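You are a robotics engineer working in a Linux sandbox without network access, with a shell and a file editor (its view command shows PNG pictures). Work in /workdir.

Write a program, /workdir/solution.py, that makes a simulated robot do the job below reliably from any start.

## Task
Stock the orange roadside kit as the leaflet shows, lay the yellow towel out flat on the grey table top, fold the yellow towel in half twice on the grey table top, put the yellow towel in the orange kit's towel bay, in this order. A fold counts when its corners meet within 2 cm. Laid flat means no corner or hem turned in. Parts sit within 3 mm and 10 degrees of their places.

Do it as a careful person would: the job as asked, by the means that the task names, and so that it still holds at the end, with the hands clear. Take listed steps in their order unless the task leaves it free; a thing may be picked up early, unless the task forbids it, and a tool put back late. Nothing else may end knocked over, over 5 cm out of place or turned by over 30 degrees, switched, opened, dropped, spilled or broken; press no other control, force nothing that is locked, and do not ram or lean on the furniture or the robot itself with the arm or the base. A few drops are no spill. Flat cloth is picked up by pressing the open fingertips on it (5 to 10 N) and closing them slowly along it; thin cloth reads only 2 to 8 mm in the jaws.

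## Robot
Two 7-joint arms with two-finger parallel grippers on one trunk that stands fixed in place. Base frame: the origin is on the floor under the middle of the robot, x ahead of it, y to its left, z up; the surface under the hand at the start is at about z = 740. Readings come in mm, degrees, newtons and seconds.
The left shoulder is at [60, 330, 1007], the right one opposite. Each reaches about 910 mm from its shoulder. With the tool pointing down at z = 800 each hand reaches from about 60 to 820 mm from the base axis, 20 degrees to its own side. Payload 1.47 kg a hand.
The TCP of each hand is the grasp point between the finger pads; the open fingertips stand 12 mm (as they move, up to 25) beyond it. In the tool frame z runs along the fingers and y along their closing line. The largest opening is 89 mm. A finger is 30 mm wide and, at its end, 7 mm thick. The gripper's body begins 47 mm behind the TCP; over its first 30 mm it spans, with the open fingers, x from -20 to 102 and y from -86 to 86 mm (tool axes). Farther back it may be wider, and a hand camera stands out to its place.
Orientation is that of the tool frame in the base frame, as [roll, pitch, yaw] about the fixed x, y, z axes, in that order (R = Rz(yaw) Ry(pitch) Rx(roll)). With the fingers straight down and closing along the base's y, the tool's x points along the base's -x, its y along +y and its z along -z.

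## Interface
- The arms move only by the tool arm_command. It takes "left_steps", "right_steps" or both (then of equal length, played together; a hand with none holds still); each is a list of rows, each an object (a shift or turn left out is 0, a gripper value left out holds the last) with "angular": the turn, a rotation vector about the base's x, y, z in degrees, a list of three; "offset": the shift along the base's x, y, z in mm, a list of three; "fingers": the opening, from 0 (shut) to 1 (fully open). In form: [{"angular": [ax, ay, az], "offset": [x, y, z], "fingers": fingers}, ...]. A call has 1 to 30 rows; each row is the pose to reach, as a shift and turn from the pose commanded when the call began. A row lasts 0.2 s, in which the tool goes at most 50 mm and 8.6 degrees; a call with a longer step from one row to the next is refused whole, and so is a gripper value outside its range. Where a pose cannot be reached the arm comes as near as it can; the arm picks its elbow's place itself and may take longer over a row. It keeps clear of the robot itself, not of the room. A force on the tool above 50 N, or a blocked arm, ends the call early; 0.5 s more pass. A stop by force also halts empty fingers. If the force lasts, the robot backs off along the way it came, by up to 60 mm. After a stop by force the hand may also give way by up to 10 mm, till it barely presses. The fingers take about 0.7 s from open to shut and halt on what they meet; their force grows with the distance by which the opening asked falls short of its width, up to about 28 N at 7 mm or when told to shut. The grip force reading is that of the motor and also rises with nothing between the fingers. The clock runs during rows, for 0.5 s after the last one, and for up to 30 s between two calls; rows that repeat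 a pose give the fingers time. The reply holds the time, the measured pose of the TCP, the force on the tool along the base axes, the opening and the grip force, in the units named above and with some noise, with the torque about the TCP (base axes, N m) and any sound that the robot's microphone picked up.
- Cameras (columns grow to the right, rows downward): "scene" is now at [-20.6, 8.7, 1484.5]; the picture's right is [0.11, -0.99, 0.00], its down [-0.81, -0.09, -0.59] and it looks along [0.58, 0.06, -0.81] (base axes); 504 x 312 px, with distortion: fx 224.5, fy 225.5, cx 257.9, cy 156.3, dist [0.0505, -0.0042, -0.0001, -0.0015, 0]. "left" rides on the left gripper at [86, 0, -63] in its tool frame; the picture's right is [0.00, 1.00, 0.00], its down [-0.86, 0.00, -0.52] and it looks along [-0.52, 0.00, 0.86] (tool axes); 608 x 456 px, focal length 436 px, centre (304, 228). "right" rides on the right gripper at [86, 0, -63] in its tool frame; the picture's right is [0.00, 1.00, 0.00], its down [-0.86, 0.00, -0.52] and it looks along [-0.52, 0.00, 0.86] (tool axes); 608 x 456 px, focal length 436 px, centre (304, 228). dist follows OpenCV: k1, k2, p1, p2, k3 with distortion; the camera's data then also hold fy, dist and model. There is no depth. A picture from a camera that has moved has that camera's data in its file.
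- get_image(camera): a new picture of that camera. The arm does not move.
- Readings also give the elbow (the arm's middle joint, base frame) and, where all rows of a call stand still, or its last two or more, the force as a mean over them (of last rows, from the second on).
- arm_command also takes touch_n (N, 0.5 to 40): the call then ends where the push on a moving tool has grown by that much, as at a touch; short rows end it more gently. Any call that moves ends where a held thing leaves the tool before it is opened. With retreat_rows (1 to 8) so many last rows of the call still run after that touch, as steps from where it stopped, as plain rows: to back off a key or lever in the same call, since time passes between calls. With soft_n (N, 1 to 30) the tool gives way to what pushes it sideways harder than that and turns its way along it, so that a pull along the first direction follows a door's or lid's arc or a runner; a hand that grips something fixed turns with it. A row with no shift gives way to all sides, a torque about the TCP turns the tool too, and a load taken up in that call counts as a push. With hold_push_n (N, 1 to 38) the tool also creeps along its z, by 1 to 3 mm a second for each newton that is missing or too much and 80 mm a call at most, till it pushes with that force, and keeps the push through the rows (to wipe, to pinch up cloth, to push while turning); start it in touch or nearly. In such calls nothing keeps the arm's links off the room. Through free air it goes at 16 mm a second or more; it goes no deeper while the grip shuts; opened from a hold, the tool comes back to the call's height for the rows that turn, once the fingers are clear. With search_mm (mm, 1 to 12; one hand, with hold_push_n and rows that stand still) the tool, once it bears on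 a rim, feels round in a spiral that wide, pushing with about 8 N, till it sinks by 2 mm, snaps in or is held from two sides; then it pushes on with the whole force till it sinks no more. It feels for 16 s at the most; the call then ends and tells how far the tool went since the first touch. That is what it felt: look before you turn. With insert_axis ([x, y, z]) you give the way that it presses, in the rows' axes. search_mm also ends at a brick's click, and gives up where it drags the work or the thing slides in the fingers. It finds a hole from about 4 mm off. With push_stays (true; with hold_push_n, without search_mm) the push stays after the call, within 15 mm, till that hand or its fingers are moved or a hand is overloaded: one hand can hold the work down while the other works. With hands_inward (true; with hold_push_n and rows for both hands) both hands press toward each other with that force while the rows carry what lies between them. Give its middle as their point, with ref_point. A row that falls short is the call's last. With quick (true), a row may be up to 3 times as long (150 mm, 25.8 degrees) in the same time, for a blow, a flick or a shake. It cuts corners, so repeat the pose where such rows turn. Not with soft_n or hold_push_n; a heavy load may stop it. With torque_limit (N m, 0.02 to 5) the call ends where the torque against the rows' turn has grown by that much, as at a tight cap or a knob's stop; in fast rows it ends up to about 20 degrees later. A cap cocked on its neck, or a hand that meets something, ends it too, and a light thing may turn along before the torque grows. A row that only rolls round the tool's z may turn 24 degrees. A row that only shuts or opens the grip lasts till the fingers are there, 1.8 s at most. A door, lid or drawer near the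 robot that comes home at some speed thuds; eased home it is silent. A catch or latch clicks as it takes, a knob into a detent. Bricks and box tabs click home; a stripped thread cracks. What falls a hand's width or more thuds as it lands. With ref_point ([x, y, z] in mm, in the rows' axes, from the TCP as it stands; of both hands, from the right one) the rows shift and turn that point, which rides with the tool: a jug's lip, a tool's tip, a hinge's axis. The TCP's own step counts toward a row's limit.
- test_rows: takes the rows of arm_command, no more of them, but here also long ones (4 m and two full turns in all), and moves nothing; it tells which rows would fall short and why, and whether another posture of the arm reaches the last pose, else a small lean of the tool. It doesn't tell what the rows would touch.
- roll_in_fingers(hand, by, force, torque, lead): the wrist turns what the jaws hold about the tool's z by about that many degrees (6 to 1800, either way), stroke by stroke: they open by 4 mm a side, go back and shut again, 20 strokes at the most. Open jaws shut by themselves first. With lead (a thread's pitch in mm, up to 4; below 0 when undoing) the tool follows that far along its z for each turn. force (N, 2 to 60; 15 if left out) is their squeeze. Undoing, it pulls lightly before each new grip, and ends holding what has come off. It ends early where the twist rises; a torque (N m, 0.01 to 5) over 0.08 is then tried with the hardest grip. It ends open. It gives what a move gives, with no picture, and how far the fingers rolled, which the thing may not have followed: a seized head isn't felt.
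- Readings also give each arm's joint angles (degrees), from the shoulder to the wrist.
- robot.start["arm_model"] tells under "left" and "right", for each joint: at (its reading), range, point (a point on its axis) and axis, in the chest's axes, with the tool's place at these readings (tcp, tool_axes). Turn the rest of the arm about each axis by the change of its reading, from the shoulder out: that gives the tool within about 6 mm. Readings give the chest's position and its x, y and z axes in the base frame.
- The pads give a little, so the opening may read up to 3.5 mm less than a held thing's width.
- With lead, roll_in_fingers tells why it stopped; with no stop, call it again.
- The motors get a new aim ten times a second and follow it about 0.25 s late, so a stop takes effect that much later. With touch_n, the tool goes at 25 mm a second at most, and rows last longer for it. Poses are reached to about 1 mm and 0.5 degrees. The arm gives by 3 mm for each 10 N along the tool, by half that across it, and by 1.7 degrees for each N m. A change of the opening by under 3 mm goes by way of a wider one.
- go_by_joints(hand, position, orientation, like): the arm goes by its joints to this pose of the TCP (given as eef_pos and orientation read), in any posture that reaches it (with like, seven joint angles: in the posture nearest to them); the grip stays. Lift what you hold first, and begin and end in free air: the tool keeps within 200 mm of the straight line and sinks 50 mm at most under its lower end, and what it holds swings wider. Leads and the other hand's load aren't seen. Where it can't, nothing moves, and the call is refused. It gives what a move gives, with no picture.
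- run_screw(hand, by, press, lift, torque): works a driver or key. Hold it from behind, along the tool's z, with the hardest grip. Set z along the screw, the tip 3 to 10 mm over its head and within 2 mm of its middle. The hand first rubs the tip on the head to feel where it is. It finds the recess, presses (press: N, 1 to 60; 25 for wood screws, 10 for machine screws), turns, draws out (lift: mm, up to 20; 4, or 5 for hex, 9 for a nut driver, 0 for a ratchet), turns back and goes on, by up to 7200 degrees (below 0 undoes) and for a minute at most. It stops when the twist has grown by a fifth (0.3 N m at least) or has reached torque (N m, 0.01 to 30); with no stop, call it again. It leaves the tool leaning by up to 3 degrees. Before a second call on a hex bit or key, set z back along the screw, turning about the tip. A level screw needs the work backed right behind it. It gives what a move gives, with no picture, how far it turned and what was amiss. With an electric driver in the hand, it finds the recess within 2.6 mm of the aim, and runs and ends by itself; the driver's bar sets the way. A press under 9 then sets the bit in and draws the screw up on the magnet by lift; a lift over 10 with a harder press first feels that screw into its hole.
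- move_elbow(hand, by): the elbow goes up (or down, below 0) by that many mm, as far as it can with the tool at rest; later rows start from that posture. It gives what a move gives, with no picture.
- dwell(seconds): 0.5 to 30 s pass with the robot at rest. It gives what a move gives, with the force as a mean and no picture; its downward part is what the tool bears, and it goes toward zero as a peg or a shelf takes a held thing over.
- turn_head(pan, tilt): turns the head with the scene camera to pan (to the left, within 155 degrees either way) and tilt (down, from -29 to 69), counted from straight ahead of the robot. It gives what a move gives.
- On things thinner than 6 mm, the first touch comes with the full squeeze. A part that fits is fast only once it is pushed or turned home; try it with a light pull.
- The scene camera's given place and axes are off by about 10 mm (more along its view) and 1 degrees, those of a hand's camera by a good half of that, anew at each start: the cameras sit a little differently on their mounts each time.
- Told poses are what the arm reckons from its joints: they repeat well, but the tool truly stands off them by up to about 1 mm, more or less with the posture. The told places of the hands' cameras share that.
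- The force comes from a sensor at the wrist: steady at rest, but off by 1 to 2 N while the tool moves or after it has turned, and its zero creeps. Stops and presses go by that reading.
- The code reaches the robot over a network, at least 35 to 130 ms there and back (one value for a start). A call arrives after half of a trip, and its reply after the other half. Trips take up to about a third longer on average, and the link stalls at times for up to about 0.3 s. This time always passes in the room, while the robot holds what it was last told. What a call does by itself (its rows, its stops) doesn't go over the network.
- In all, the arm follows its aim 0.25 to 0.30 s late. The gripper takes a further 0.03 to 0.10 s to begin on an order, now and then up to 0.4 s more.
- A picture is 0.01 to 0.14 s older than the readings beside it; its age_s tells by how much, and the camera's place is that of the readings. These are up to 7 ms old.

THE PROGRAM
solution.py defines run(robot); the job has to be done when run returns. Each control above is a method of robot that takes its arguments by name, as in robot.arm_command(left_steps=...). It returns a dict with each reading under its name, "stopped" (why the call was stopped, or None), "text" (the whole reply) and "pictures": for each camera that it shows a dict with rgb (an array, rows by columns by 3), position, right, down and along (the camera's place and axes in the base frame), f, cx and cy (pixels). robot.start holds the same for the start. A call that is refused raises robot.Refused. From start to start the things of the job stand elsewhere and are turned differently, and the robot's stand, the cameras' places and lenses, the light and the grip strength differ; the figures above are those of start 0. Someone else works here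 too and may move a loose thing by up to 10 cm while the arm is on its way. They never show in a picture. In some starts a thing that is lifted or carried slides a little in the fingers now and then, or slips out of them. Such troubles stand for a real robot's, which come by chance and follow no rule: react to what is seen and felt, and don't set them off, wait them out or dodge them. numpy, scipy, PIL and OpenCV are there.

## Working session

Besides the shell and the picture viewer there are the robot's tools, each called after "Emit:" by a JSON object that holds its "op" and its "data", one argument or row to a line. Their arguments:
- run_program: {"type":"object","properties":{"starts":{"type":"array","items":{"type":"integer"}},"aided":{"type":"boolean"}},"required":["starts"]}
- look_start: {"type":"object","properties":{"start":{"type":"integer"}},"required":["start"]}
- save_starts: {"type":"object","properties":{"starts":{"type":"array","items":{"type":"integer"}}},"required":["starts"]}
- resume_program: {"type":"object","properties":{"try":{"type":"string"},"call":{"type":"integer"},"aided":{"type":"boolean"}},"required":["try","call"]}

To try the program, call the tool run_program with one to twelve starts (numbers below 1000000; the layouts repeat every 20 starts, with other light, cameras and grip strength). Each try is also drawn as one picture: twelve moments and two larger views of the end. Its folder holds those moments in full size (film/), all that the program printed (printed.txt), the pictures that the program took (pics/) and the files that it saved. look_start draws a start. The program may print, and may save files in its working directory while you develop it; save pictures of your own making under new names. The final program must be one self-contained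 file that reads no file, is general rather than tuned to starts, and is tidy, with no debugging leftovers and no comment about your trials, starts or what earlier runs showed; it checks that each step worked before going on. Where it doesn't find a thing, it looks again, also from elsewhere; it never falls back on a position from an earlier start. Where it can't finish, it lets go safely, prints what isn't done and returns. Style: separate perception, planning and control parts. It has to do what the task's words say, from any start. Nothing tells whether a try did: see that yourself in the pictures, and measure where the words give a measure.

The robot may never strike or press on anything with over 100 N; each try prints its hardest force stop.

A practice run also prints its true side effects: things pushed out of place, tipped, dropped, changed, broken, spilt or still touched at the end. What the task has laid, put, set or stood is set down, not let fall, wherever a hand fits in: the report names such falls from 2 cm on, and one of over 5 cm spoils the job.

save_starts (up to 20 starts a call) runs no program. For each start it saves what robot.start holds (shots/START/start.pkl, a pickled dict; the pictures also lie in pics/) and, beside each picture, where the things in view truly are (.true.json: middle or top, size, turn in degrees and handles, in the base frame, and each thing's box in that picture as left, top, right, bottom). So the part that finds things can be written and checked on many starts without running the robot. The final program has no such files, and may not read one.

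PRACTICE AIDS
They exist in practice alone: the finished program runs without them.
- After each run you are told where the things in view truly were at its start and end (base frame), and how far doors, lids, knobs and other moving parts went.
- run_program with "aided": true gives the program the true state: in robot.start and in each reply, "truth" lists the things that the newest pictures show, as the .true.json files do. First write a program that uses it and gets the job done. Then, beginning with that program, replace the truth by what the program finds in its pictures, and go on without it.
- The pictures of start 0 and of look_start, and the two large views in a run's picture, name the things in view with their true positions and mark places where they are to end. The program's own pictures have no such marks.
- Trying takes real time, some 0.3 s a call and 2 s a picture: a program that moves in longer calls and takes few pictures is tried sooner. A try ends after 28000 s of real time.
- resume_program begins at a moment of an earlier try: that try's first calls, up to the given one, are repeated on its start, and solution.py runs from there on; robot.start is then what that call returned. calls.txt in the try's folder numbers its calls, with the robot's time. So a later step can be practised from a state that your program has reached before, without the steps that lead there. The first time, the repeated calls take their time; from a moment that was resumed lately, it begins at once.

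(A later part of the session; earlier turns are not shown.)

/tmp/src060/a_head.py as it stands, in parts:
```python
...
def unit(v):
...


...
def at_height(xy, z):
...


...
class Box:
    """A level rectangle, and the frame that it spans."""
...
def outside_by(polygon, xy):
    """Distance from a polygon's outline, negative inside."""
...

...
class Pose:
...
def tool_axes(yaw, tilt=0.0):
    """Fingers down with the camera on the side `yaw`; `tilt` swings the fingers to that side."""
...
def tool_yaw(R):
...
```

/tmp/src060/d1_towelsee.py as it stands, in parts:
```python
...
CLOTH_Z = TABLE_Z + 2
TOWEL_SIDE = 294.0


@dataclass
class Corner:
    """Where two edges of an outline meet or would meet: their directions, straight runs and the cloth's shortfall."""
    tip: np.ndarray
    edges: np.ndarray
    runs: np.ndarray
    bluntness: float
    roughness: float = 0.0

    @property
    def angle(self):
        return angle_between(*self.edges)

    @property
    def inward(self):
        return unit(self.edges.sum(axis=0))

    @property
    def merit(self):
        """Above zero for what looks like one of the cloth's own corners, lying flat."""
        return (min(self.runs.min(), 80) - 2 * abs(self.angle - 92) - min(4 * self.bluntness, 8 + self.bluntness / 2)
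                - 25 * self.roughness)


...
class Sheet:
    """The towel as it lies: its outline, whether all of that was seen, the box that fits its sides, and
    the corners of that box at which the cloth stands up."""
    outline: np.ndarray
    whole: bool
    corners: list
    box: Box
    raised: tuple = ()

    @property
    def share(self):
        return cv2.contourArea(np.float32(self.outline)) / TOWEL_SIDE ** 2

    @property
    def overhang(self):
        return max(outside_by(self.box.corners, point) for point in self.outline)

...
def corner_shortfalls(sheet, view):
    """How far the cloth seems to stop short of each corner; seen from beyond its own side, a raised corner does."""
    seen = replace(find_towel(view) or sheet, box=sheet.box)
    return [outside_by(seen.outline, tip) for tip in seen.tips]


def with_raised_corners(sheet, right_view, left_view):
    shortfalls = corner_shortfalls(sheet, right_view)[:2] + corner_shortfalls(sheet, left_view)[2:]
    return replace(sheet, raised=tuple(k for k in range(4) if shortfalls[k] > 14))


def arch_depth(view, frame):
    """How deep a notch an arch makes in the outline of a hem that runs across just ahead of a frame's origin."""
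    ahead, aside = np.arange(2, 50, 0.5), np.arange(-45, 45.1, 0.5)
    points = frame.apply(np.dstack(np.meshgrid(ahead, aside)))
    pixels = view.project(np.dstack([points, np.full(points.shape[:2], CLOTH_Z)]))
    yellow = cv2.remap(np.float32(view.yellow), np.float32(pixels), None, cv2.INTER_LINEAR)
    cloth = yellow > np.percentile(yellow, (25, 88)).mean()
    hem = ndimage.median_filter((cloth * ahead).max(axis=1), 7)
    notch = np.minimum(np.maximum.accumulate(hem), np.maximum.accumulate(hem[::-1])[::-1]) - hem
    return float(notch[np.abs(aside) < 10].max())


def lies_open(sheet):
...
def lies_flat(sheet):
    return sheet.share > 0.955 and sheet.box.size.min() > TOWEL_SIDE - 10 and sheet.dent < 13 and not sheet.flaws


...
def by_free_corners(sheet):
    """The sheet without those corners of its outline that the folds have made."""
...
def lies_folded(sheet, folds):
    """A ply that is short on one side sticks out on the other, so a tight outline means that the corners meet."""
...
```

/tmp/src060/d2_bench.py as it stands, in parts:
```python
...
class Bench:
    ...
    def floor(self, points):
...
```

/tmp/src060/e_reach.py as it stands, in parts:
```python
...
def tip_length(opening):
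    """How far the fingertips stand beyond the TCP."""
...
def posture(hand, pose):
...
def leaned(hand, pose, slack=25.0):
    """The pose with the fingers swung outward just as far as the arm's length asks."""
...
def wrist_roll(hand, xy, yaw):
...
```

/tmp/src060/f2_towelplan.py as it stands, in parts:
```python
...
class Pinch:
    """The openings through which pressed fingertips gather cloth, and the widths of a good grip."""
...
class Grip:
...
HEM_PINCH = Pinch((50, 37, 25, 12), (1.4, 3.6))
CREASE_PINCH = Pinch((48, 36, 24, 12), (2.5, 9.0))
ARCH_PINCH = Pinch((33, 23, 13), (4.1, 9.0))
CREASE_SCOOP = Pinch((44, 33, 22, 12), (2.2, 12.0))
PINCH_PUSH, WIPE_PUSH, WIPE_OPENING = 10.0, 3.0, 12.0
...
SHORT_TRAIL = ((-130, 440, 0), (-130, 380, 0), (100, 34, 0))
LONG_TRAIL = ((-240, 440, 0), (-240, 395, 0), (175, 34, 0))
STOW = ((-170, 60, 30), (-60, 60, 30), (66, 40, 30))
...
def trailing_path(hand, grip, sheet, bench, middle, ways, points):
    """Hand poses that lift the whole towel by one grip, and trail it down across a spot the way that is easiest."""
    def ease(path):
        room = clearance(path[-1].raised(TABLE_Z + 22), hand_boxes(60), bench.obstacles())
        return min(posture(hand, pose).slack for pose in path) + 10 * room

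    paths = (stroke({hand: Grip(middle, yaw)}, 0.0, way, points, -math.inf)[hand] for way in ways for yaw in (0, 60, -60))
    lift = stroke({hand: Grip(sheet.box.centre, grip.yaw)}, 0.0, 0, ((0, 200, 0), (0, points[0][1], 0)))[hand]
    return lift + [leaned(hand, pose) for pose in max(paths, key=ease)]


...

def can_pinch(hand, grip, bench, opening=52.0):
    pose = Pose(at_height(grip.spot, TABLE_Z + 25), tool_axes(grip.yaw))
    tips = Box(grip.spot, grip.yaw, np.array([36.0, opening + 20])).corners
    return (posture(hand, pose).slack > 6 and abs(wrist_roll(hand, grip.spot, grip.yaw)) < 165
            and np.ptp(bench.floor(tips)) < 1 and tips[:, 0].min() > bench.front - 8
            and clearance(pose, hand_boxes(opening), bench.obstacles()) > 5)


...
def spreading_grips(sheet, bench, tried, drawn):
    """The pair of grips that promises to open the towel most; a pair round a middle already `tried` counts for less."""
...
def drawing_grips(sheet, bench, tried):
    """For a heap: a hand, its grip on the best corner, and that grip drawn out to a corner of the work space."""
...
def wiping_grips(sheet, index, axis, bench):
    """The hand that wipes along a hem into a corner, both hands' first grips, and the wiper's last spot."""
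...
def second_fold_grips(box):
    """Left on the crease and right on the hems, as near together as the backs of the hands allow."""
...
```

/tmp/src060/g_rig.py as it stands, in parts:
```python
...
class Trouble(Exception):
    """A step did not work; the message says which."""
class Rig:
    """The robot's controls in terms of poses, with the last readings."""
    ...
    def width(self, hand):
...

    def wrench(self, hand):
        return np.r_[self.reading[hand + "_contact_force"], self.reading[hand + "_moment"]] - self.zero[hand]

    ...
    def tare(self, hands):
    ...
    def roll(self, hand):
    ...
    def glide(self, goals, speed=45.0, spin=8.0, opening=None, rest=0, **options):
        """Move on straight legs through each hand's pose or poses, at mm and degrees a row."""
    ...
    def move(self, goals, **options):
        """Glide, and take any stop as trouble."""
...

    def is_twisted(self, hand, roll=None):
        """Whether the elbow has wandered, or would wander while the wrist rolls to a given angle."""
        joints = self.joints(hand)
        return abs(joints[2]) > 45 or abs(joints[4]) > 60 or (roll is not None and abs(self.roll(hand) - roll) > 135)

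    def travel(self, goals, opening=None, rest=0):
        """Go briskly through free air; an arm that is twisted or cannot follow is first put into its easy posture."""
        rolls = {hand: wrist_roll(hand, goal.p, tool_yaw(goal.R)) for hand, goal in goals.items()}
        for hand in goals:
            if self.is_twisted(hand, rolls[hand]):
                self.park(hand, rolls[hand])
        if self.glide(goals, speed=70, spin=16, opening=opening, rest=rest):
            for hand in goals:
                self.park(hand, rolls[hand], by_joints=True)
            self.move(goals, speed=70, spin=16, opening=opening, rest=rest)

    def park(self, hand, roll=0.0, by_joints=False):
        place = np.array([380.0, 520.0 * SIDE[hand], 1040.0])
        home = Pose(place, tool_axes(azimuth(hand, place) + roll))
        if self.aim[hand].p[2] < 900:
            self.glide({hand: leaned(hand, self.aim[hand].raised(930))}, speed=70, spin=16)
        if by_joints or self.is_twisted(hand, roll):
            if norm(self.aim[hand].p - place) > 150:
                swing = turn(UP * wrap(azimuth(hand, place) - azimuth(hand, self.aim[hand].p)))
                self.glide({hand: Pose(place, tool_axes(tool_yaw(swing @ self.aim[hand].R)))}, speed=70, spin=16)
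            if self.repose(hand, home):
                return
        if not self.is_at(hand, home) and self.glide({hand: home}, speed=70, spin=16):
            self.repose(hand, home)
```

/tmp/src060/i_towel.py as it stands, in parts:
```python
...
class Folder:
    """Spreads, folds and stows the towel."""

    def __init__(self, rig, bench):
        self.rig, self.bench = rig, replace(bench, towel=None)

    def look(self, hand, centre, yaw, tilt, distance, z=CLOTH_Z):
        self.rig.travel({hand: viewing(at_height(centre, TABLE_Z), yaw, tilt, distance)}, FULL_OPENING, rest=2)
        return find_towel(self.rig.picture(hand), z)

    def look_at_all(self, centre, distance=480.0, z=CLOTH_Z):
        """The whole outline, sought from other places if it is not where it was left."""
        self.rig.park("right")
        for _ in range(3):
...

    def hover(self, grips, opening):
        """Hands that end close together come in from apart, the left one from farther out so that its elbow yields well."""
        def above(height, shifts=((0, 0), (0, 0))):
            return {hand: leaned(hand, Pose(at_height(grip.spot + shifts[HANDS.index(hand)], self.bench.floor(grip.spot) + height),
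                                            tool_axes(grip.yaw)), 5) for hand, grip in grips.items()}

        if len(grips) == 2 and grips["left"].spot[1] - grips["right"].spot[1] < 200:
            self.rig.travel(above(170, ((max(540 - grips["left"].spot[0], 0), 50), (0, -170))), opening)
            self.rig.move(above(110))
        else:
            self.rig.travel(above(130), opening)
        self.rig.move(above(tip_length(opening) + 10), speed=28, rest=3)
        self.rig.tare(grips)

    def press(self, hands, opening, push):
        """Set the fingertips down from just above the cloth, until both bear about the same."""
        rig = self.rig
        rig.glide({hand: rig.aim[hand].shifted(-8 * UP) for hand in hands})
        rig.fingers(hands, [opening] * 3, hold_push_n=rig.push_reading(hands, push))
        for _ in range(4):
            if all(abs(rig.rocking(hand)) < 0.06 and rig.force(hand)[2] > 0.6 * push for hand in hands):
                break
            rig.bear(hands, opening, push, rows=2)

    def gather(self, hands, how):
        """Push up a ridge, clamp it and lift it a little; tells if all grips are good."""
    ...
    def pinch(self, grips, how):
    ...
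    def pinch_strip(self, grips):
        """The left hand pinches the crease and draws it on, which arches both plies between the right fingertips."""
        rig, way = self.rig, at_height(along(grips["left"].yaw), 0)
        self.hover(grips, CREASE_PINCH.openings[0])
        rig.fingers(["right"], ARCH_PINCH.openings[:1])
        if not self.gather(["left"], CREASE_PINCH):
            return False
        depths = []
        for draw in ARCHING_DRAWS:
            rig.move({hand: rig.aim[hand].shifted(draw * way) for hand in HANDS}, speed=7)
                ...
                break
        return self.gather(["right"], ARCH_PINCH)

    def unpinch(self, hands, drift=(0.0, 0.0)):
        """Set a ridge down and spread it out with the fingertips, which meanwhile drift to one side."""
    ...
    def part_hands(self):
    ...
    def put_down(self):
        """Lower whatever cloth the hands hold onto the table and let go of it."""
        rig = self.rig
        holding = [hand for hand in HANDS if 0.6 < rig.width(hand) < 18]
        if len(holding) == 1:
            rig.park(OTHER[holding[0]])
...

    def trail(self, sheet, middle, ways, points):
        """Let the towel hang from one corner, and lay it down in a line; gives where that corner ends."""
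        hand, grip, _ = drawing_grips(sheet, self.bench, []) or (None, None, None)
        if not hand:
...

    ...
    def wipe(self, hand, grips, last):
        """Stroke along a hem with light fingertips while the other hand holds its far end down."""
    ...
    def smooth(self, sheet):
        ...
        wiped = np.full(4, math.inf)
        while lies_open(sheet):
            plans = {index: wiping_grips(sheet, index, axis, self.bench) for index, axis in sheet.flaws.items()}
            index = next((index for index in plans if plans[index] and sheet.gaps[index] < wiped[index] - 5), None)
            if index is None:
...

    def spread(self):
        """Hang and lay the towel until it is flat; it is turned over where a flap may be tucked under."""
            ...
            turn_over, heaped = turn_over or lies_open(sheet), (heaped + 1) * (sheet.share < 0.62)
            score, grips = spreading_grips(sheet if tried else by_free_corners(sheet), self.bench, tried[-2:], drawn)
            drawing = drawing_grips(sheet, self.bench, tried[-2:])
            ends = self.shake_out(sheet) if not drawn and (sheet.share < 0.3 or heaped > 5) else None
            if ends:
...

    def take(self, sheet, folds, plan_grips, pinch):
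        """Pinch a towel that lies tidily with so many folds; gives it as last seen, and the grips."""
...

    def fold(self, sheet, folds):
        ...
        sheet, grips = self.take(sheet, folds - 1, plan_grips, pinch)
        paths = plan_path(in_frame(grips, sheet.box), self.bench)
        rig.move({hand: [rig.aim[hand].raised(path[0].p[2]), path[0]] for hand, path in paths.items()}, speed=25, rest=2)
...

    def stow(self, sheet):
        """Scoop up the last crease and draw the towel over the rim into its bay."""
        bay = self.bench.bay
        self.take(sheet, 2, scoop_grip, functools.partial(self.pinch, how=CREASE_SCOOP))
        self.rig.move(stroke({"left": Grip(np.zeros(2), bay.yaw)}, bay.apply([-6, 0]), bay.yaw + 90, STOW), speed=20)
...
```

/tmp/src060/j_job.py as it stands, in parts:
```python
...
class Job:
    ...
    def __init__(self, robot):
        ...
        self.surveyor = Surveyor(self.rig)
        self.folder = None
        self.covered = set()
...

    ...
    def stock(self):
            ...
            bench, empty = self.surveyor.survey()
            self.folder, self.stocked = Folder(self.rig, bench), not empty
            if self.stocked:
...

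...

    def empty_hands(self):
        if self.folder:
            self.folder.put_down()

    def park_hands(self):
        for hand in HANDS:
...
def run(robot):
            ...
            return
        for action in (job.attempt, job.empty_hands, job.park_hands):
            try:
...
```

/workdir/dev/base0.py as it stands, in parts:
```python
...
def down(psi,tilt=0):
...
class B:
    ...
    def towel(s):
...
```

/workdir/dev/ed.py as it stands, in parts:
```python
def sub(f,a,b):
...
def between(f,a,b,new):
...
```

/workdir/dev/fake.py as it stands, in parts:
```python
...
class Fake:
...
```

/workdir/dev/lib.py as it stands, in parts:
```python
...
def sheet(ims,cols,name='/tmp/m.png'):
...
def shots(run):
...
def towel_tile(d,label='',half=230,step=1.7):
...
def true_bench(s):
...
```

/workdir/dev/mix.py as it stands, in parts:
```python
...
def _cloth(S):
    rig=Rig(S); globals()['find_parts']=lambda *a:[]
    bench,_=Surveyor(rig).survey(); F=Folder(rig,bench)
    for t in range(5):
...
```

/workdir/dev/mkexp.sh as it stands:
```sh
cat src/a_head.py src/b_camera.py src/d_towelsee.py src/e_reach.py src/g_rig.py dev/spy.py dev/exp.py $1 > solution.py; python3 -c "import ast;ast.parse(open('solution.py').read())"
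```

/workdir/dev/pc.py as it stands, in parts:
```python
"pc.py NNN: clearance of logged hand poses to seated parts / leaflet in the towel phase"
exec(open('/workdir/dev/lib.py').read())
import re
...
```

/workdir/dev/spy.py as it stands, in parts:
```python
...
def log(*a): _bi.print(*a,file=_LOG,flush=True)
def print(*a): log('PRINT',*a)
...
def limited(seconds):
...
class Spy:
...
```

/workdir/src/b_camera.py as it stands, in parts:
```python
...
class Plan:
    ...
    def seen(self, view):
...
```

```bash
cd /workdir; awk '/# 514 /,/# 519 /' runs/060_start225/log.txt | cut -c1-330 | sed 's/ M\[[^]]*\]//g'; echo; awk '/# 643 /,/# 647 /' runs/060_start225/log.txt | cut -c1-330| sed 's/ M\[[^]]*\]//g'; echo; awk '/# 685 /,/# 689 /' runs/060_start221/log.txt | cut -c1-330| sed 's/ M\[[^]]*\]//g'; echo;  awk '/# 728 /,/# 732 /' runs/060_start221/log.txt | cut -c1-330| sed 's/ M\[[^]]*\]//g'; for s in 10 15 26 35 46 50 6 238; do grep -A4 "^> fold:2" runs/060_start$s/log.txt | grep " r p" | grep " l p" | head -2 | sed 's/ M\[[^]]*\]//g; s/ F\[[^]]*\]//g' | cut -c1-220; done
```

```text
  # 514 arm 872.1 1362 l p[339.9,139.7,1072.3] F[-2.3,-1.5,-0.5] w88.8 o[180.0,-30.9,-0.1] j[-15,-68,40,146,34,65,5]  
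  # 515 get_image left TOWEL [[325, 287, 742], [324, -11, 742], [326, -12, 741], [328, 286, 741]] 0.51 745.0
<< look:left:0:31:430 @ 515 SHEET c[397.9 139.1] yaw -0.8 size[147.3 297.1] share 0.506 over 0.9 gaps[1.6 1.2 1.4 2.1] whole True
< fold:1 @ 515 
> fold:2
  # 516 go_ 875.7 1367 r p[379.8,-520.1,1040.3] F[-0.1,0.1,-0.2] w21.8 o[179.9,-0.2,101.8] j[-29,-20,-1,125,0,75,-132]  
  # 517 arm 878.8 1370 l p[538.9,187.4,909.7] F[-1.0,0.1,-0.2] w47.7 o[179.9,-0.1,-0.9] j[-101,-21,112,114,22,58,0] r p[344.4,-30.8,910.1] F[0.3,-0.1,0.6] w48.1 o[180.0,0.0,179.2] j[6,-8,38,134,6,52,-138]  
  # 518 arm 881.3 1373 l p[497.6,159.2,874.0] F[-1.4,-0.3,-0.6] w47.7 o[180.0,0.1,-0.7] j[-142,-7,163,124,2,48,18] r p[343.3,69.3,874.5] F[-1.1,0.3,0.4] w48.1 o[-179.8,-0.3,179.3] j[13,14,43,119,-12,50,-115] STOP stopped in row 5 (left hand): the arm was blocked (arm near the other arm); th
< fold:2 TROUBLE a move ended early: stopped in row 5 (left hand): the arm was blocked (arm near the other arm); the commanded pose is now the measured one
PRINT Setback: a move ended early: stopped in row 5 (left hand): the arm was blocked (arm near the other arm); the commanded pose is now the measured one.
> put_down
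< put_down @ 518 
  # 519 arm 882.2 1375 l p[498.1,159.0,930.9] F[-1.0,0.1,-0.3] w47.7 o[179.9,0.0,-0.8] j[-139,-2,160,120,1,57,19]  {'stops so far': 1}

  # 643 get_image left TOWEL [[326, 286, 741], [327, -11, 741], [325, -12, 743], [324, 284, 742]] 0.51 745.0
<< look:left:0:31:430 @ 643 SHEET c[396.9 137.7] yaw -0.8 size[146.5 296.6] share 0.502 over 1.7 gaps[2.7 1.7 0.5 2.8] whole True
< fold:1 @ 643 
> fold:2
  # 644 go_ 1080.1 1913 r p[380.0,-519.9,1039.9] F[0.0,0.1,0.2] w21.8 o[179.9,-0.1,102.1] j[-30,-20,0,125,0,75,-132]  {'stops so far': 1}
  # 645 arm 1082.6 1916 l p[540.1,187.2,909.7] F[-0.6,-0.4,-0.4] w48.1 o[-180.0,0.1,-0.6] j[-9,10,27,115,-5,55,20] r p[343.2,-31.2,910.1] F[0.2,-0.3,0.5] w48.1 o[-179.8,-0.2,179.2] j[4,-8,40,134,7,53,-138]  {'stops so far': 1}
  # 646 arm 1086.0 1920 l p[468.2,136.8,850.4] F[-0.7,-0.2,-0.5] w48.1 o[-180.0,0.1,-0.6] j[-50,30,79,128,-38,53,52] r p[343.4,138.2,850.5] F[0.2,0.1,0.4] w48.1 o[-179.9,-0.2,179.1] j[22,28,40,106,-22,53,-105]  {'stops so far': 1}
  # 647 arm 1088.6 1923 l p[468.3,137.4,772.9] F[-0.5,0.0,-0.3] w48.1 o[-180.0,0.1,-0.6] j[-38,36,63,129,-49,44,59] r p[343.8,138.0,773.3] F[0.1,0.0,0.5] w48.1 o[-179.8,-0.2,179.1] j[26,36,35,108,-29,44,-100]  {'stops so far': 1}

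  # 685 get_image left TOWEL [[479, 133, 741], [480, -160, 741], [480, -163, 742], [487, 122, 762]] 0.53 762.0
<< look:left:0:31:430 @ 685 SHEET c[548.3 -15.8] yaw -0.6 size[147.4 295. ] share 0.501 over 2.1 gaps[6.3 2.6 1.7 4.8] whole True
< fold:1 @ 685 
> fold:2
  # 686 go_ 1217.2 2140 r p[380.1,-520.1,1040.3] F[0.8,0.4,0.5] w22.1 o[-179.9,0.0,130.2] j[-27,-20,-2,125,-1,75,-159]  
  # 687 arm 1219.9 2142 l p[619.2,32.9,911.4] F[0.2,0.5,-0.9] w48.3 o[-179.8,0.1,-0.7] j[19,35,12,77,-8,68,31] r p[494.2,-186.5,909.8] F[1.2,1.0,1.3] w48.1 o[179.9,0.0,179.4] j[-3,1,21,125,0,53,-160]  
  # 688 arm 1223.1 2146 l p[619.0,-16.2,849.8] F[-0.1,0.9,-1.1] w48.3 o[-179.8,0.1,-0.7] j[0,56,52,70,-44,73,51] r p[495.2,-15.0,851.4] F[1.6,0.7,1.2] w48.1 o[179.8,0.0,179.4] j[11,22,26,110,-12,49,-134]  
  # 689 arm 1225.0 2149 l p[618.8,-16.2,773.0] F[0.3,0.4,-0.7] w48.3 o[-179.8,0.1,-0.7] j[2,61,48,72,-46,65,53] r p[494.4,-15.6,774.2] F[1.4,0.9,1.1] w48.1 o[179.8,0.0,179.4] j[13,30,23,112,-18,40,-131]  

  # 728 arm 1287.4 2351 l p[378.8,521.4,1039.9] F[0.5,0.3,-0.2] w88.8 o[179.9,0.2,68.3] j[-30,-20,0,125,0,75,37]  
  # 729 go_ 1288.5 2352 l p[380.0,519.6,1040.0] F[0.1,0.6,-0.5] w88.8 o[-179.9,0.0,54.2] j[-28,-20,-1,125,0,75,24]  
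  # 730 go_ 1292.4 2355 r p[379.5,-520.4,1040.2] F[0.7,0.5,0.5] w57.5 o[179.9,0.0,128.7] j[-28,-20,-2,125,0,75,-158]  
  # 731 arm 1295.7 2357 l p[654.9,33.2,911.1] F[-0.1,0.7,-1.2] w48.1 o[-180.0,-0.1,-3.1] j[11,45,25,63,-18,74,32] r p[529.0,-181.1,910.3] F[1.4,0.7,1.0] w47.6 o[-179.8,0.1,176.7] j[-1,8,20,117,-3,54,-156]  
  # 732 arm 1298.4 2360 l p[653.6,-19.2,849.3] F[-0.1,1.1,-0.8] w48.1 o[-180.0,-0.2,-3.1] j[14,56,30,57,-26,72,38] r p[529.2,-38.2,860.2] F[1.5,0.8,1.1] w47.6 o[-179.9,0.1,176.7] j[11,24,23,105,-12,52,-136]  {'right hand out of reach, approached as far as the arm can': 'row 5 (row 5: the arm
  # 206 arm 347.1 824 l p[540.8,-10.7,910.8] w48.5 o[-179.9,0.0,-0.3] j[9,29,31,91,-16,64,45] r p[394.4,-231.1,910.4] w48.1 o[-179.8,-0.2,179.7] j[-2,-20,17,146,7,53,-169]  
  # 154 arm 276.3 653 l p[541.1,16.0,910.6] w48.4 o[-179.9,-0.1,0.0] j[7,25,31,96,-14,62,42] r p[342.0,-205.4,910.3] w48.0 o[179.9,-0.1,179.9] j[2,-30,20,153,12,56,-166]  
  # 150 arm 252.4 595 l p[569.2,90.0,911.0] w48.3 o[-179.9,0.0,-0.1] j[2,22,26,99,-11,60,32] r p[444.2,-132.2,910.3] w47.9 o[179.7,0.1,179.9] j[-2,-3,29,130,2,52,-154]  
  # 151 arm 271.0 615 l p[540.6,16.2,910.7] w47.6 o[180.0,0.0,0.4] j[6,25,32,96,-15,62,43] r p[343.9,-206.1,909.9] w48.0 o[179.8,0.2,-179.4] j[1,-30,21,153,13,55,-167]  
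  # 153 arm 267.6 634 l p[570.3,88.1,911.3] w47.5 o[-179.8,-0.2,0.0] j[1,23,28,99,-12,60,33] r p[445.4,-133.5,909.8] w48.0 o[-180.0,-0.1,179.6] j[0,-3,27,130,2,52,-154]  
  # 480 arm 902.7 2506 l p[570.4,84.8,910.0] w48.5 o[-180.0,0.1,-0.6] j[-9,27,42,98,-20,62,38] r p[445.9,-134.1,910.6] w47.5 o[-180.0,0.0,179.4] j[-2,-3,29,130,2,52,-154]  
  # 154 arm 256.8 623 l p[539.1,-12.6,909.6] w48.3 o[-179.9,0.0,-0.2] j[10,29,31,91,-16,63,45] r p[393.0,-231.1,909.5] w47.9 o[-179.9,0.1,179.8] j[-3,-20,19,146,8,53,-170]  
  # 145 arm 237.2 541 l p[569.9,89.9,909.9] w48.4 o[179.8,0.1,0.5] j[2,22,26,99,-11,60,33] r p[444.8,-131.2,910.4] w48.0 o[-179.9,0.3,-179.7] j[0,-3,27,130,1,52,-154]  
  # 651 arm 1165.0 2123 l p[539.5,140.0,909.8] w47.6 o[-179.9,0.1,0.6] j[-3,13,27,111,-7,56,27] r p[341.9,-81.8,909.7] w48.0 o[-179.9,0.1,-179.6] j[5,-16,34,141,11,53,-148]  
```

```bash
cd /workdir; cat > /tmp/a.py <<'E'
exec(open('/workdir/dev/lib.py').read())
ims=[]
for s in (221,50):
  for d in shots(f'060_start{s}'):
    if 'fold:2' in d['stack']:
        if d['cam']=='right':
            im=cv2.resize(d['pic']['rgb'],None,fx=.5,fy=.5); cv2.putText(im,f"{s}#{d['n']}",(2,12),0,0.42,(255,0,255),1); ims.append(im)
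        else: ims.append(towel_tile(d,half=190))
sheet(ims,4)
E
python /tmp/a.py; awk '/# 690 /,/# 713 /' runs/060_start221/log.txt | cut -c1-330| sed 's/ M\[[^]]*\]//g; s/ j\[[^]]*\]//g; s/ o\[[^]]*\]//g'
```

```text
  # 690 arm 1226.0 2150 r p[494.4,-15.6,774.2] F[1.4,0.8,1.0] w33.1  
  # 691 arm 1226.9 2153 l p[619.6,-16.6,765.9] F[0.1,0.6,-0.7] w48.3  
  # 692 arm 1228.7 2161 l p[621.3,-17.5,764.4] F[0.1,1.2,9.0] w48.3 hold_=9.3  
  # 693 arm 1230.0 2165 l p[621.6,-18.8,766.1] F[-0.4,-0.2,10.2] w36.8 hold_=9.3  
  # 694 arm 1230.8 2168 l p[621.2,-19.0,766.9] F[1.4,-0.8,10.1] w23.9 hold_=9.3  
  # 695 arm 1232.2 2174 l p[621.5,-18.4,766.6] F[0.0,0.5,10.2] w12.4 hold_=9.3  
  # 696 arm 1237.9 2191 l p[621.4,-17.9,766.4] F[-0.7,1.7,10.7] w5.3  
  # 697 arm 1238.9 2194 l p[619.0,-16.2,773.9] F[0.2,0.8,-0.8] w4.8  
  # 698 arm 1240.0 2198 l p[632.2,-16.3,775.3] F[-0.4,0.6,-0.6] w4.8 r p[507.4,-15.5,774.4] F[1.4,1.0,1.1] w33.1  
  # 699 get_image right TOWEL [[505, 131, 741], [504, -158, 741], [507, -160, 742], [512, 119, 762]] 0.49 767.0
ARCH 0.0
  # 700 arm 1242.0 2208 l p[638.6,-16.4,774.8] F[-0.3,0.6,-1.2] w4.8 r p[514.0,-15.4,773.3] F[1.5,0.8,1.3] w32.9  
  # 701 get_image right TOWEL [[510, 130, 741], [508, -157, 741], [512, -159, 742], [518, 118, 762]] 0.48 767.0
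ARCH 0.0
  # 702 arm 1243.2 2214 l p[646.2,-16.8,775.3] F[-0.2,0.8,-0.9] w4.8 r p[521.6,-15.4,773.2] F[1.4,0.7,1.1] w33.1  
  # 703 get_image right TOWEL [[518, 131, 741], [517, -156, 741], [520, -159, 742], [525, 118, 762]] 0.48 768.0
ARCH 0.0
  # 704 arm 1244.8 2225 l p[652.8,-16.7,774.7] F[0.1,1.1,-1.0] w4.8 r p[528.4,-15.2,773.6] F[1.4,0.8,1.1] w33.1  
  # 705 get_image right TOWEL [[524, 130, 741], [522, -157, 741], [525, -159, 742], [531, 117, 762]] 0.48 767.0
ARCH 0.0
  # 706 arm 1245.8 2232 r p[528.7,-14.9,767.9] F[0.7,1.2,4.9] w33.1  
  # 707 arm 1247.1 2237 r p[529.2,-14.4,767.5] F[-1.1,-0.5,11.8] w33.6 hold_=11.1  
  # 708 arm 1248.0 2241 r p[531.0,-14.5,768.2] F[0.5,-0.6,11.6] w21.6 hold_=11.1  
  # 709 arm 1249.1 2247 r p[531.2,-15.2,768.4] F[2.0,-1.0,11.0] w12.4 hold_=11.1  
  # 710 arm 1254.8 2283 r p[530.6,-14.8,767.7] F[2.3,0.1,9.5] w2.8  
  # 711 arm 1255.9 2289 r p[527.8,-15.5,778.5] F[1.5,0.8,0.9] w2.8  
  # 712 get_image right TOWEL [[525, 130, 741], [514, -148, 741], [513, -143, 742], [521, 106, 761]] 0.45 767.0
PINCH (33, 23, 13) {'left': ([619.6, -16.5], -1, 4.8), 'right': ([494.6, -15.2], 179, 2.8)} BAD
>> unpinch
  # 713 arm 1257.5 2301 l p[653.1,-16.6,776.7] F[0.1,1.0,-0.8] w4.8 r p[528.3,-15.1,776.3] F[1.6,0.8,1.1] w2.8  
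```

View /tmp/m.png

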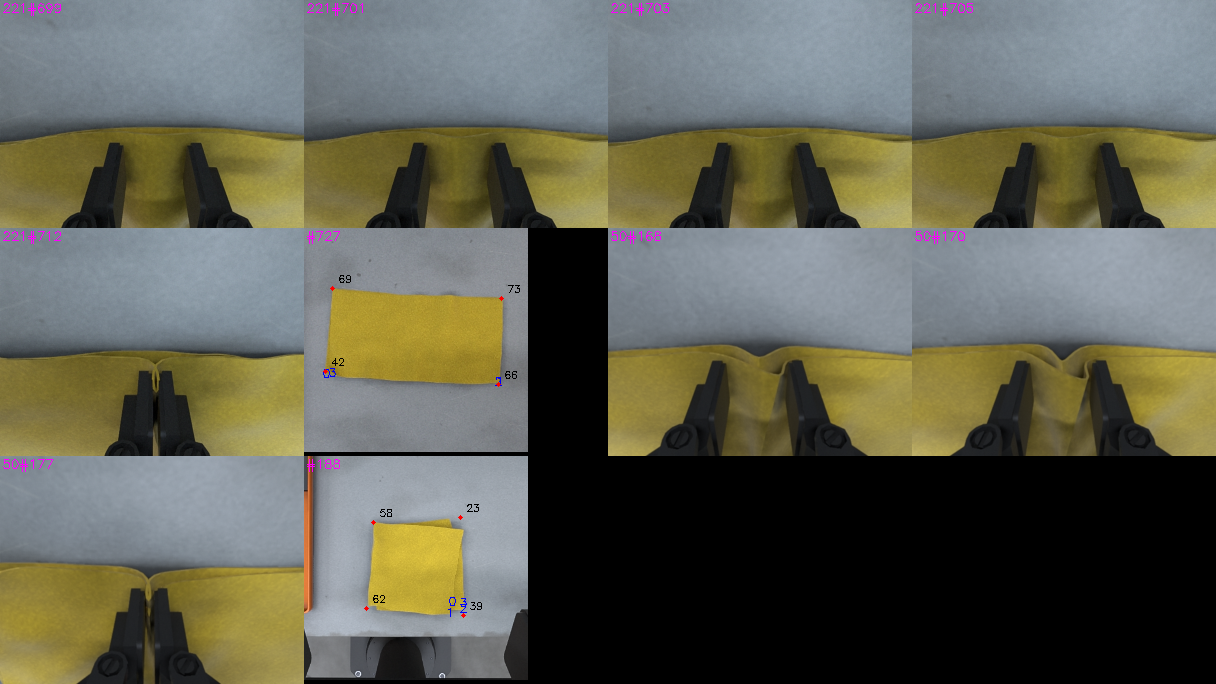

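```bash
cd /workdir; python dev/f3.py 057 058 059 | cut -c1-260; grep -n "gripper_force" -r start0 -l | head -2
```

```text
57_10 | 1 w3.0,3.0 true7 ok | 2 a0.5 a6.0 a8.5 a10.0 w4.1,6.7 147x151 o2.0 g4 true11 ok
57_110 | 1 w3.2,2.8 true5 ok | 2 a0.0 a4.0 a6.0 a7.0 a7.0 a3.5 a3.5 w3.6,14.4BAD
57_126 | 1 w2.9,2.9 true7 ok | 2 a0.0 a7.5 a8.5 a8.5 a5.0 a5.5 a10.5 w3.1,13.3BAD 146x294 o3.4 g6 a2.0 a8.0 a10.5 w4.4,3.9 152x153 o7.2 g8 true40 X
57_166 | 1 w2.9,2.9 true5 ok | 2 a0.5 a5.0 a6.5 a7.5 a4.5 a3.0 a6.0 w3.6,13.1BAD 146x292 o3.5 g5
57_186 | 1 w2.7,2.7 true3 ok | 2 a2.0 a7.5 a9.0 a6.0 a2.0 a4.5 a8.0 w3.1,4.3 148x149 o2.6 g4 true15 ok
57_46 | 1 w2.9,3.1 true3 ok | 2 a0.0 a4.0 a6.5 a7.5 a4.0 a2.0 a5.0 w3.1,4.8 147x153 o1.6 g5 true16 ok
57_6 | 1 w3.2,2.8 true5 ok | 2 a3.0 a10.0 w3.2,7.6 147x149 o3.0 g3 true11 ok
57_66 | 1 w2.9,2.9 true3 ok | 2 a0.0 a0.0 a2.0 a4.0 a4.0 a4.5 a5.0 w1.9,2.4BAD 148x291 o3.5 g6 a0.0 a7.0 a9.0 a10.0 w4.5,4.5
57_86 | 1 w3.0,3.0 true4 ok | 2 a1.5 a8.0 a9.5 a8.0 a3.5 a2.5 a2.5 w3.0,12.5BAD 146x295 o3.8 g3 a0.5 a7.5 a9.5 a8.5 a4.5 a4.0 a7.0 w3.0,4.9 147x162 o5.6 g12 true38 X
57_90 | 1 w2.8,2.8
58_10 | 1 w3.0,3.0 true5 ok | 2 a11.0 w3.3,6.3 149x152 o3.9 g6 true16 X
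58_106 | 1 w3.1,3.1 true6 ok | 2
58_110 | 1 w2.8,2.8 true5 ok | 2 a5.0 a6.0 a7.0 w4.4,4.8 148x150 o1.4 g3 true10 ok
58_126 | 1 w2.3,2.9 true3 ok | 2 w2.3,32.8BAD 146x289 o4.4 g5 a5.5 a9.0 w4.4,3.1BAD 146x294 o4.0 g3
58_186 | 1 w3.1,3.1 true3 ok | 2 a8.0 w3.1,7.0 147x149 o2.7 g3 true13 ok
58_26 | 1 w2.8,2.8 true3 ok | 2 a9.5 w3.1,7.7 147x149 o1.3 g3 true12 ok
58_30 | 1 w2.3,3.2 true8 ok | 2 a5.5 a7.0 w4.3,2.9BAD 147x292 o3.7 g16 true11 X
58_46 | 1
58_50 | 1
58_6 | 1 w2.8,2.8 true2 ok | 2 a7.5 w3.2,6.8 147x149 o2.9 g3 true12 ok
58_66 | 1 w2.9,2.9 true3 ok | 2 a8.5 w3.5,7.7 147x151 o2.4 g5 true9 ok
58_86 | 1 w2.7,3.0 true6 ok | 2 a9.0 w3.0,7.6 148x151 o2.8 g3 true14 ok
59_200 | 1 w2.7,2.7 true32 ok | 2 a7.5 a9.0 w4.0,2.3BAD 146x293 o2.8 g4 a6.5 a11.0 w4.4,4.8 147x150 o2.2 g3 true15 ok | w w5.2 149x151 o1.8 g4 true10 ok
59_203 | 1 w2.7,2.7 true10 ok | 2 a9.5 w3.6,7.1 146x151 o2.3 g3 true13 ok | w w4.8 148x152 o0.7 g4 true7 ok
59_205 | 1 w3.2,3.2 true5 ok | 2 a10.0 w3.6,7.6 true5 X
59_207 | 1 w2.7,2.3 true11 ok | 2 w2.3,32.3BAD 143x292 o4.9 g5 a4.0 a6.5 a7.0 a8.0 w2.7,4.8 153x152 o3.7 g12 true34 X | 1 w2.7,2.7 true23 ok | 2
59_208 | 1 w2.8,3.2 true5 ok | 2 a8.5 w4.4,6.4 148x152 o2.6 g3 true10 ok | w w6.0 150x152 o2.3 g3 true5 ok
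59_212 | 1 w3.2,2.8 true5 ok | 2 a1.0 a5.0 a8.0 w3.2,8.0 149x150 o2.8 g4 true14 ok | w w5.2 150x153 o1.4 g4 true7 ok
59_213 | 1 w2.9,2.9 true28 ok | 2 a9.5 w3.5,7.3 150x151 o2.7 g4 true25 ok | w w5.5 150x153 o1.5 g4 true25 ok
59_215 | 1 w2.7,2.3 true9 ok | 2 a1.0 a4.0 a7.0 a8.0 w3.4,7.2 146x152 o2.4 g5 true14 ok | w
59_218 | 1 w3.1,3.1 true2 ok | 2 a5.5 a10.5 w2.7,6.2 true5 X
```

```bash
cd /workdir; cat > /tmp/e.py <<'E'
exec(open('/workdir/dev/ed.py').read())
# rig
sub('g_rig.py','''    def wrench(self, hand):''','''    def is_pinching(self, hand):
        return 0.6 < self.width(hand) < 18 and self.reading[hand + "_gripper_force"] > 5

    def wrench(self, hand):''')
between('g_rig.py','    def is_twisted(','    def park(','''    def is_twisted(self, hand, roll=None):
        """Whether the elbow has wandered, or would wander while the wrist rolls to a given angle."""
        joints = self.joints(hand)
        return (joints[1] < -55 or abs(joints[2]) > 45 or abs(joints[4]) > 60
                or (roll is not None and abs(self.roll(hand) - roll) > 135))

    def travel(self, goals, opening=None, rest=0):
        """Go briskly through free air; an arm that is twisted or cannot follow is first put into its easy posture."""
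        rolls = {hand: wrist_roll(hand, goal.p, tool_yaw(goal.R)) for hand, goal in goals.items()}
        for hand in goals:
            if self.is_twisted(hand, rolls[hand]):
                self.park(hand, rolls[hand])
        stopped = self.glide(goals, speed=70, spin=16, opening=opening, rest=rest)
        if stopped or any(abs(self.joints(hand)[2]) > 95 for hand in goals):
            for hand in goals:
                self.park(hand, rolls[hand], by_joints=True)
            self.move(goals, speed=70, spin=16, opening=opening, rest=rest)

''')
# towel perception
sub('d1_towelsee.py','''the corners of that box at which the cloth stands up."""''','''how much the cloth curls up at each corner of that box."""''')
sub('d1_towelsee.py','    raised: tuple = ()\n','    curls: tuple = (0.0,) * 4\n')
sub('d1_towelsee.py','''    @property
    def flaws(self):
        """Corners that are turned in or end a pleated hem, each with the box's axis along which to wipe."""
        tips, gaps = self.tips, self.gaps
        flaws = {k: 1 for k in range(4) if outside_by(self.outline, tips[k]) > 10 or k in self.raised}''','''    def flaws(self, most_curl=SET_CURL):
        """Corners that are turned in, curl or end a pleated hem, each with the box's axis along which to wipe."""
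        tips, gaps, curled = self.tips, self.gaps, np.greater(self.curls, most_curl)
        flaws = {k: 1 for k in range(4) if outside_by(self.outline, tips[k]) > 10 or curled[k]}''')
sub('d1_towelsee.py','TOWEL_SIDE = 294.0\n','TOWEL_SIDE = 294.0\nSLIGHT_CURL, SET_CURL = 6.3, 14.0\n')
between('d1_towelsee.py','def with_raised_corners','def arch_depth','''def with_curls(sheet, right_view, left_view):
    return replace(sheet, curls=corner_shortfalls(sheet, right_view)[:2] + corner_shortfalls(sheet, left_view)[2:])


''')
sub('d1_towelsee.py','return [outside_by(seen.outline, tip) for tip in seen.tips]','return tuple(outside_by(seen.outline, tip) for tip in seen.tips)')
sub('d1_towelsee.py','and not sheet.flaws\n','and not sheet.flaws()\n')
# planning
sub('f2_towelplan.py','ARCH_PINCH = Pinch((33, 23, 13), (4.1, 9.0))\n','ARCH_PINCH = Pinch((33, 23, 13), (5.5, 9.5))\nCREASED_ARCH_PINCH = Pinch((33, 23, 13), (4.1, 9.5))\n')
sub('f2_towelplan.py','LONG_TRAIL = ((-240, 440, 0), (-240, 395, 0), (175, 34, 0))','LONG_TRAIL = ((-255, 440, 0), (-255, 395, 0), (160, 34, 0))')
sub('f2_towelplan.py','''        return min(posture(hand, pose).slack for pose in path) + 10 * room
''','''        fits = can_pinch(hand, Grip(path[-1].p[:2], tool_yaw(path[-1].R)), bench, 66)
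        return min(posture(hand, pose).slack for pose in path) + 10 * room + 200 * fits
''')
sub('f2_towelplan.py','for way in ways for yaw in (0, 60, -60))','for way in ways for yaw in (0, 75, -75))')
sub('f2_towelplan.py','''def can_pinch(''','''def lead_in(grips):
    """Where hands that end close together come in from; the left one from farther out, so that its elbow yields well."""
    left, right = grips["left"], grips["right"]
    line = unit(left.spot - right.spot)
    farther = 4 + max(-220 * line[1], (540 - left.spot[0]) * line[0], 0)
    return {"left": Grip(left.spot + line * farther + [0, 50], left.yaw), "right": Grip(right.spot - [0, 170], right.yaw)}


def above(grips, bench, height):
    return {hand: leaned(hand, Pose(at_height(grip.spot, bench.floor(grip.spot) + height), tool_axes(grip.yaw)), 5)
            for hand, grip in grips.items()}


def can_pinch(''')
# control
sub('i_towel.py','''    """Spreads, folds and stows the towel."""

    def __init__(self, rig, bench):
        self.rig, self.bench = rig, replace(bench, towel=None)
''','''    """Spreads, folds and stows the towel; it remembers where the hands could not get, and how often it has creased it."""

    def __init__(self, rig):
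        self.rig, self.bench = rig, None
        self.unreached, self.creases = [], 0
''')
sub('i_towel.py','with_raised_corners(','with_curls(')
between('i_towel.py','    def hover(','    def press(','''    def hover(self, grips, opening):
        rig, bench = self.rig, self.bench
        self.unreached.append(np.mean([grip.spot for grip in grips.values()], axis=0))
        if len(grips) == 2 and grips["left"].spot[1] - grips["right"].spot[1] < 200:
            rig.travel(above(lead_in(grips), bench, 170), opening)
            rig.move(above(grips, bench, 110))
        else:
            rig.travel(above(grips, bench, 130), opening)
        rig.move(above(grips, bench, tip_length(opening) + 10), speed=28, rest=3)
        rig.tare(grips)
        self.unreached.clear()

''')
sub('i_towel.py','''        return self.gather(["right"], ARCH_PINCH)
''','''        self.creases += 1
        return self.gather(["right"], ARCH_PINCH if self.creases < 3 else CREASED_ARCH_PINCH)
''')
sub('i_towel.py','drawing_grips(sheet, self.bench, []) or','drawing_grips(sheet, self.bench, self.unreached) or')
sub('i_towel.py','''        while lies_open(sheet):
            plans = {index: wiping_grips(sheet, index, axis, self.bench) for index, axis in sheet.flaws.items()}
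''','''        while lies_open(sheet) and not self.unreached:
            flaws = sheet.flaws(np.where(np.isinf(wiped), SLIGHT_CURL, SET_CURL))
            plans = {index: wiping_grips(sheet, index, axis, self.bench) for index, axis in flaws.items()}
''')
sub('i_towel.py','''            score, grips = spreading_grips(sheet if tried else by_free_corners(sheet), self.bench, tried[-2:], drawn)
            drawing = drawing_grips(sheet, self.bench, tried[-2:])
''','''            shunned = tried[-2:] + self.unreached
            score, grips = spreading_grips(sheet if tried else by_free_corners(sheet), self.bench, shunned, drawn)
            drawing = drawing_grips(sheet, self.bench, shunned)
''')
between('i_towel.py','    def take(','        paths = plan_path(','''    def take(self, sheet, folds, plan_grips, pinch, tries):
        """Pinch a towel that lies tidily with so many folds; gives it as last seen, and the grips."""
        for again in range(tries):
            if again:
                sheet = self.look_at_all(sheet.box.centre)
                if not (lies_folded(sheet, folds) if folds else lies_flat(sheet)):
                    raise Trouble("a pinch has rumpled the towel")
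            grips = plan_grips(sheet.box)
            if not all(can_pinch(hand, grip, self.bench) for hand, grip in grips.items()):
                raise Trouble("the towel lies where it cannot be pinched")
            if pinch(grips):
                return sheet, grips
            self.unpinch(grips)
            self.part_hands()
        raise Trouble("the towel could not be pinched well")

    def fold(self, sheet, folds):
        """Pinch both ends of the middle line, lift until the halves hang together, and lay them down."""
        rig = self.rig
        if folds == 1:
            sheet, grips = self.take(sheet, 0, first_fold_grips, functools.partial(self.pinch, how=HEM_PINCH), 4)
        else:
            sheet, grips = self.take(sheet, 1, second_fold_grips, self.pinch_strip, 1)
''')
sub('i_towel.py','paths = plan_path(in_frame','paths = (first_fold_path if folds == 1 else second_fold_path)(in_frame')
sub('i_towel.py','how=CREASE_SCOOP))','how=CREASE_SCOOP), 4)')
sub('j_job.py','self.folder = None','self.folder = Folder(self.rig)')
sub('j_job.py','self.folder, self.stocked = Folder(self.rig, bench), not empty','self.folder.bench, self.stocked = replace(bench, towel=None), not empty')
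sub('j_job.py','''    def empty_hands(self):
        if self.folder:
            self.folder.put_down()

''','')
sub('j_job.py','job.empty_hands','job.folder.put_down')
E
python /tmp/e.py; sed -i 's/F=Folder(rig,bench)/F=Folder(rig); F.bench=replace(bench,towel=None)/' dev/mix.py; cat dev/lim.py; cat dev/fake.py | head -60; cat > /tmp/a.py <<'E'
import re,glob,collections
C=collections.Counter();tot=0
for f in sorted(glob.glob('/workdir/runs/060*_start*/log.txt')):
    st=''
    for l in open(f):
        if m:=re.match(r'>+ (\w+)',l): st=m[1]
        for h,p,j in re.findall(r' ([lr]) p(\[.*?\]).*? j(\[.*?\])',l):
            j=eval(j);tot+=1
            if abs(j[2])>95: C[st,h,'J3']+=1
            if j[1]<-55: C[st,h,'J2']+=1
print(tot,C)
E
python /tmp/a.py; python - <<'E'
import pickle
f=open('/workdir/runs/060_start50/shots.pkl','rb')
while 1:
    try: d=pickle.load(f)
    except: break
    if d['read']['right_width']<40: print(d['n'],d['read']['left_width'],d['read']['left_gripper_force'],d['read']['right_width'],d['read']['right_gripper_force'],end=' | ')
E
```

```text
trace(Folder,'move_aside')
_run=run
run=limited(1450)(lambda r:_run(Spy(r)))
"a robot that obeys at once and replays stored pictures; for catching crashes"
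class Fake:
    class Refused(Exception): pass
    def __init__(s,pics):
        s.start=pickle.load(open('/workdir/shots/0/start.pkl','rb')); s.r=dict(s.start,stopped=None); s.pics=pics; s.n=0
    def arm_command(s,**k):
        s.n+=1; s.r=dict(s.r)
        for h in HANDS:
            if h+'_steps' in k:
                R=k[h+'_steps']; o=np.array([[0,0,0]]+[r['offset'] for r in R]); assert np.linalg.norm(np.diff(o,axis=0),axis=1).max()<(150 if k.get('quick') else 50)
                s.r[h+'_eef_pos']=(s.r[h+'_eef_pos']+o[-1]).tolist()
                s.r[h+'_orientation']=(Rotation.from_rotvec(R[-1]['angular'],degrees=True)*Rotation.from_euler('xyz',s.r[h+'_orientation'],degrees=True)).as_euler('xyz',degrees=True).tolist()
                if 'fingers' in R[-1]: s.r[h+'_width']=max(R[-1]['fingers']*89,3)
        return s.r
    def go_by_joints(s,hand,position,orientation,like): s.r=dict(s.r); s.r[hand+'_eef_pos']=position; s.r[hand+'_orientation']=orientation; s.r[hand+'_joint angles']=like; return s.r
    def turn_head(s,**k): return s.r
    def get_image(s,camera): return {'pictures':{camera:s.pics(camera)}}
8228 Counter({('survey', 'r', 'J2'): 44, ('relay', 'r', 'J3'): 40, ('unpinch', 'r', 'J3'): 27, ('survey', 'l', 'J2'): 26, ('trail', 'r', 'J3'): 20, ('look', 'l', 'J3'): 10, ('look', 'r', 'J2'): 9, ('pick', 'l', 'J3'): 7, ('look', 'l', 'J2'): 7, ('wipe', 'l', 'J3'): 7, ('fold', 'l', 'J3'): 5, ('unpinch', 'l', 'J2'): 5, ('fold', 'r', 'J3'): 4, ('unpinch', 'r', 'J2'): 2, ('wipe', 'r', 'J2'): 2, ('look', 'r', 'J3'): 2, ('survey', 'l', 'J3'): 2, ('inspect', 'l', 'J3'): 2, ('put_down', 'l', 'J3'): 2, ('relay', 'l', 'J2'): 2, ('pick', 'r', 'J3'): 2, ('unpinch', 'l', 'J3'): 1})
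150 88.9 0.1 22.0 0.0 | 168 2.8 27.8 32.9 0.0 | 170 2.8 27.6 32.9 0.1 | 177 2.8 27.5 4.9 27.6 | 188 88.9 0.1 21.7 0.2 | 192 88.9 0.1 21.7 0.0 | 385 88.9 0.1 11.9 0.0 | 398 88.9 0.0 11.9 0.1 | 468 88.9 0.1 12.2 0.0 | 495 88.9 0.0 22.0 0.0 | 499 88.9 0.1 22.0 0.0 | 
```

```bash
cd /workdir; cat > /tmp/e.py <<'E'
exec(open('/workdir/dev/ed.py').read())
sub('g_rig.py','''        return (joints[1] < -55 or abs(joints[2]) > 45 or abs(joints[4]) > 60
                or (roll is not None and abs(self.roll(hand) - roll) > 135))''','''        return abs(joints[2]) > 45 or abs(joints[4]) > 60 or (roll is not None and abs(self.roll(hand) - roll) > 135)''')
sub('i_towel.py','if 0.6 < rig.width(hand) < 18]','if rig.is_pinching(hand)]')
E
python /tmp/e.py; cat > dev/lim.py <<'E'
_run=run
Spy.real=4200
run=limited(2600)(lambda r:_run(Spy(r)))
E
cat > /tmp/a.py <<'E'
exec(open('/workdir/dev/lib.py').read()); exec(open('/workdir/dev/fake.py').read())
import traceback
for s in (50,30,35):
    D=[d for d in shots(f'060_start{s}') if 'survey' not in d['stack']]
    it={c:itertools.cycle([d['pic'] for d in D if d['cam']==c] or [D[0]['pic']]) for c in('left','right','scene')}
    R=Fake(lambda c:next(it[c])); rig=Rig(R)
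    for d in D: rig.lens[d['cam']].error=d['lens']
    F=Folder(rig); F.bench=true_bench(s); F.creases=5
    for k in range(3):
        try:
            sh=F.spread(); print('flat',np.round(sh.curls,1)); sh=F.fold(sh,1); print('f1'); sh=F.fold(sh,2); F.stow(sh)
        except Trouble as e: print(s,R.n,e); F.put_down()
    for f in (lambda:F.fold(sh,2),lambda:F.stow(sh),F.move_aside):
        try: f()
        except Trouble as e: print(s,R.n,e)
for yaw in(-4,0,4): print(lead_in(second_fold_grips(Box(np.array([398,139.]),yaw,np.array([147,296.])))),lead_in(second_fold_grips(Box(np.array([580,0.]),yaw,np.array([147,296.])))))
E
python /tmp/a.py; sh dev/mk.sh dev/pt.py dev/ct.py dev/lim.py
```

```text
50 605 the towel does not lie flat
50 1214 the towel does not lie flat
flat [3.  2.8 1.4 3.4]
f1
50 1303 the towel could not be pinched well
50 1339 the towel could not be pinched well
50 1357 the towel does not lie folded in its bay
30 599 the towel does not lie flat
30 1219 the towel does not lie flat
30 1838 the towel does not lie flat
30 1877 the towel could not be pinched well
30 1895 the towel does not lie folded in its bay
flat [4.6 3.1 1.1 3.4]
f1
35 143 the towel could not be pinched well
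35 666 the towel does not lie flat
flat [4.6 3.1 1.1 3.4]
f1
35 1080 the towel could not be pinched well
35 1115 the towel could not be pinched well
35 1133 the towel does not lie folded in its bay
{'left': Grip(spot=array([543.6, 178.8]), yaw=-4), 'right': Grip(spot=array([344.6, -27.3]), yaw=176)} {'left': Grip(spot=array([670.6,  43.7]), yaw=-4), 'right': Grip(spot=array([ 526.6, -166.3]), yaw=176)}
{'left': Grip(spot=array([544., 189.]), yaw=0), 'right': Grip(spot=array([344.5, -31. ]), yaw=180)} {'left': Grip(spot=array([655.5,  50. ]), yaw=0), 'right': Grip(spot=array([ 526.5, -170. ]), yaw=180)}
{'left': Grip(spot=array([543.6, 199.2]), yaw=4), 'right': Grip(spot=array([344.6, -34.7]), yaw=184)} {'left': Grip(spot=array([655.3,  55.3]), yaw=4), 'right': Grip(spot=array([ 526.6, -173.7]), yaw=184)}
```

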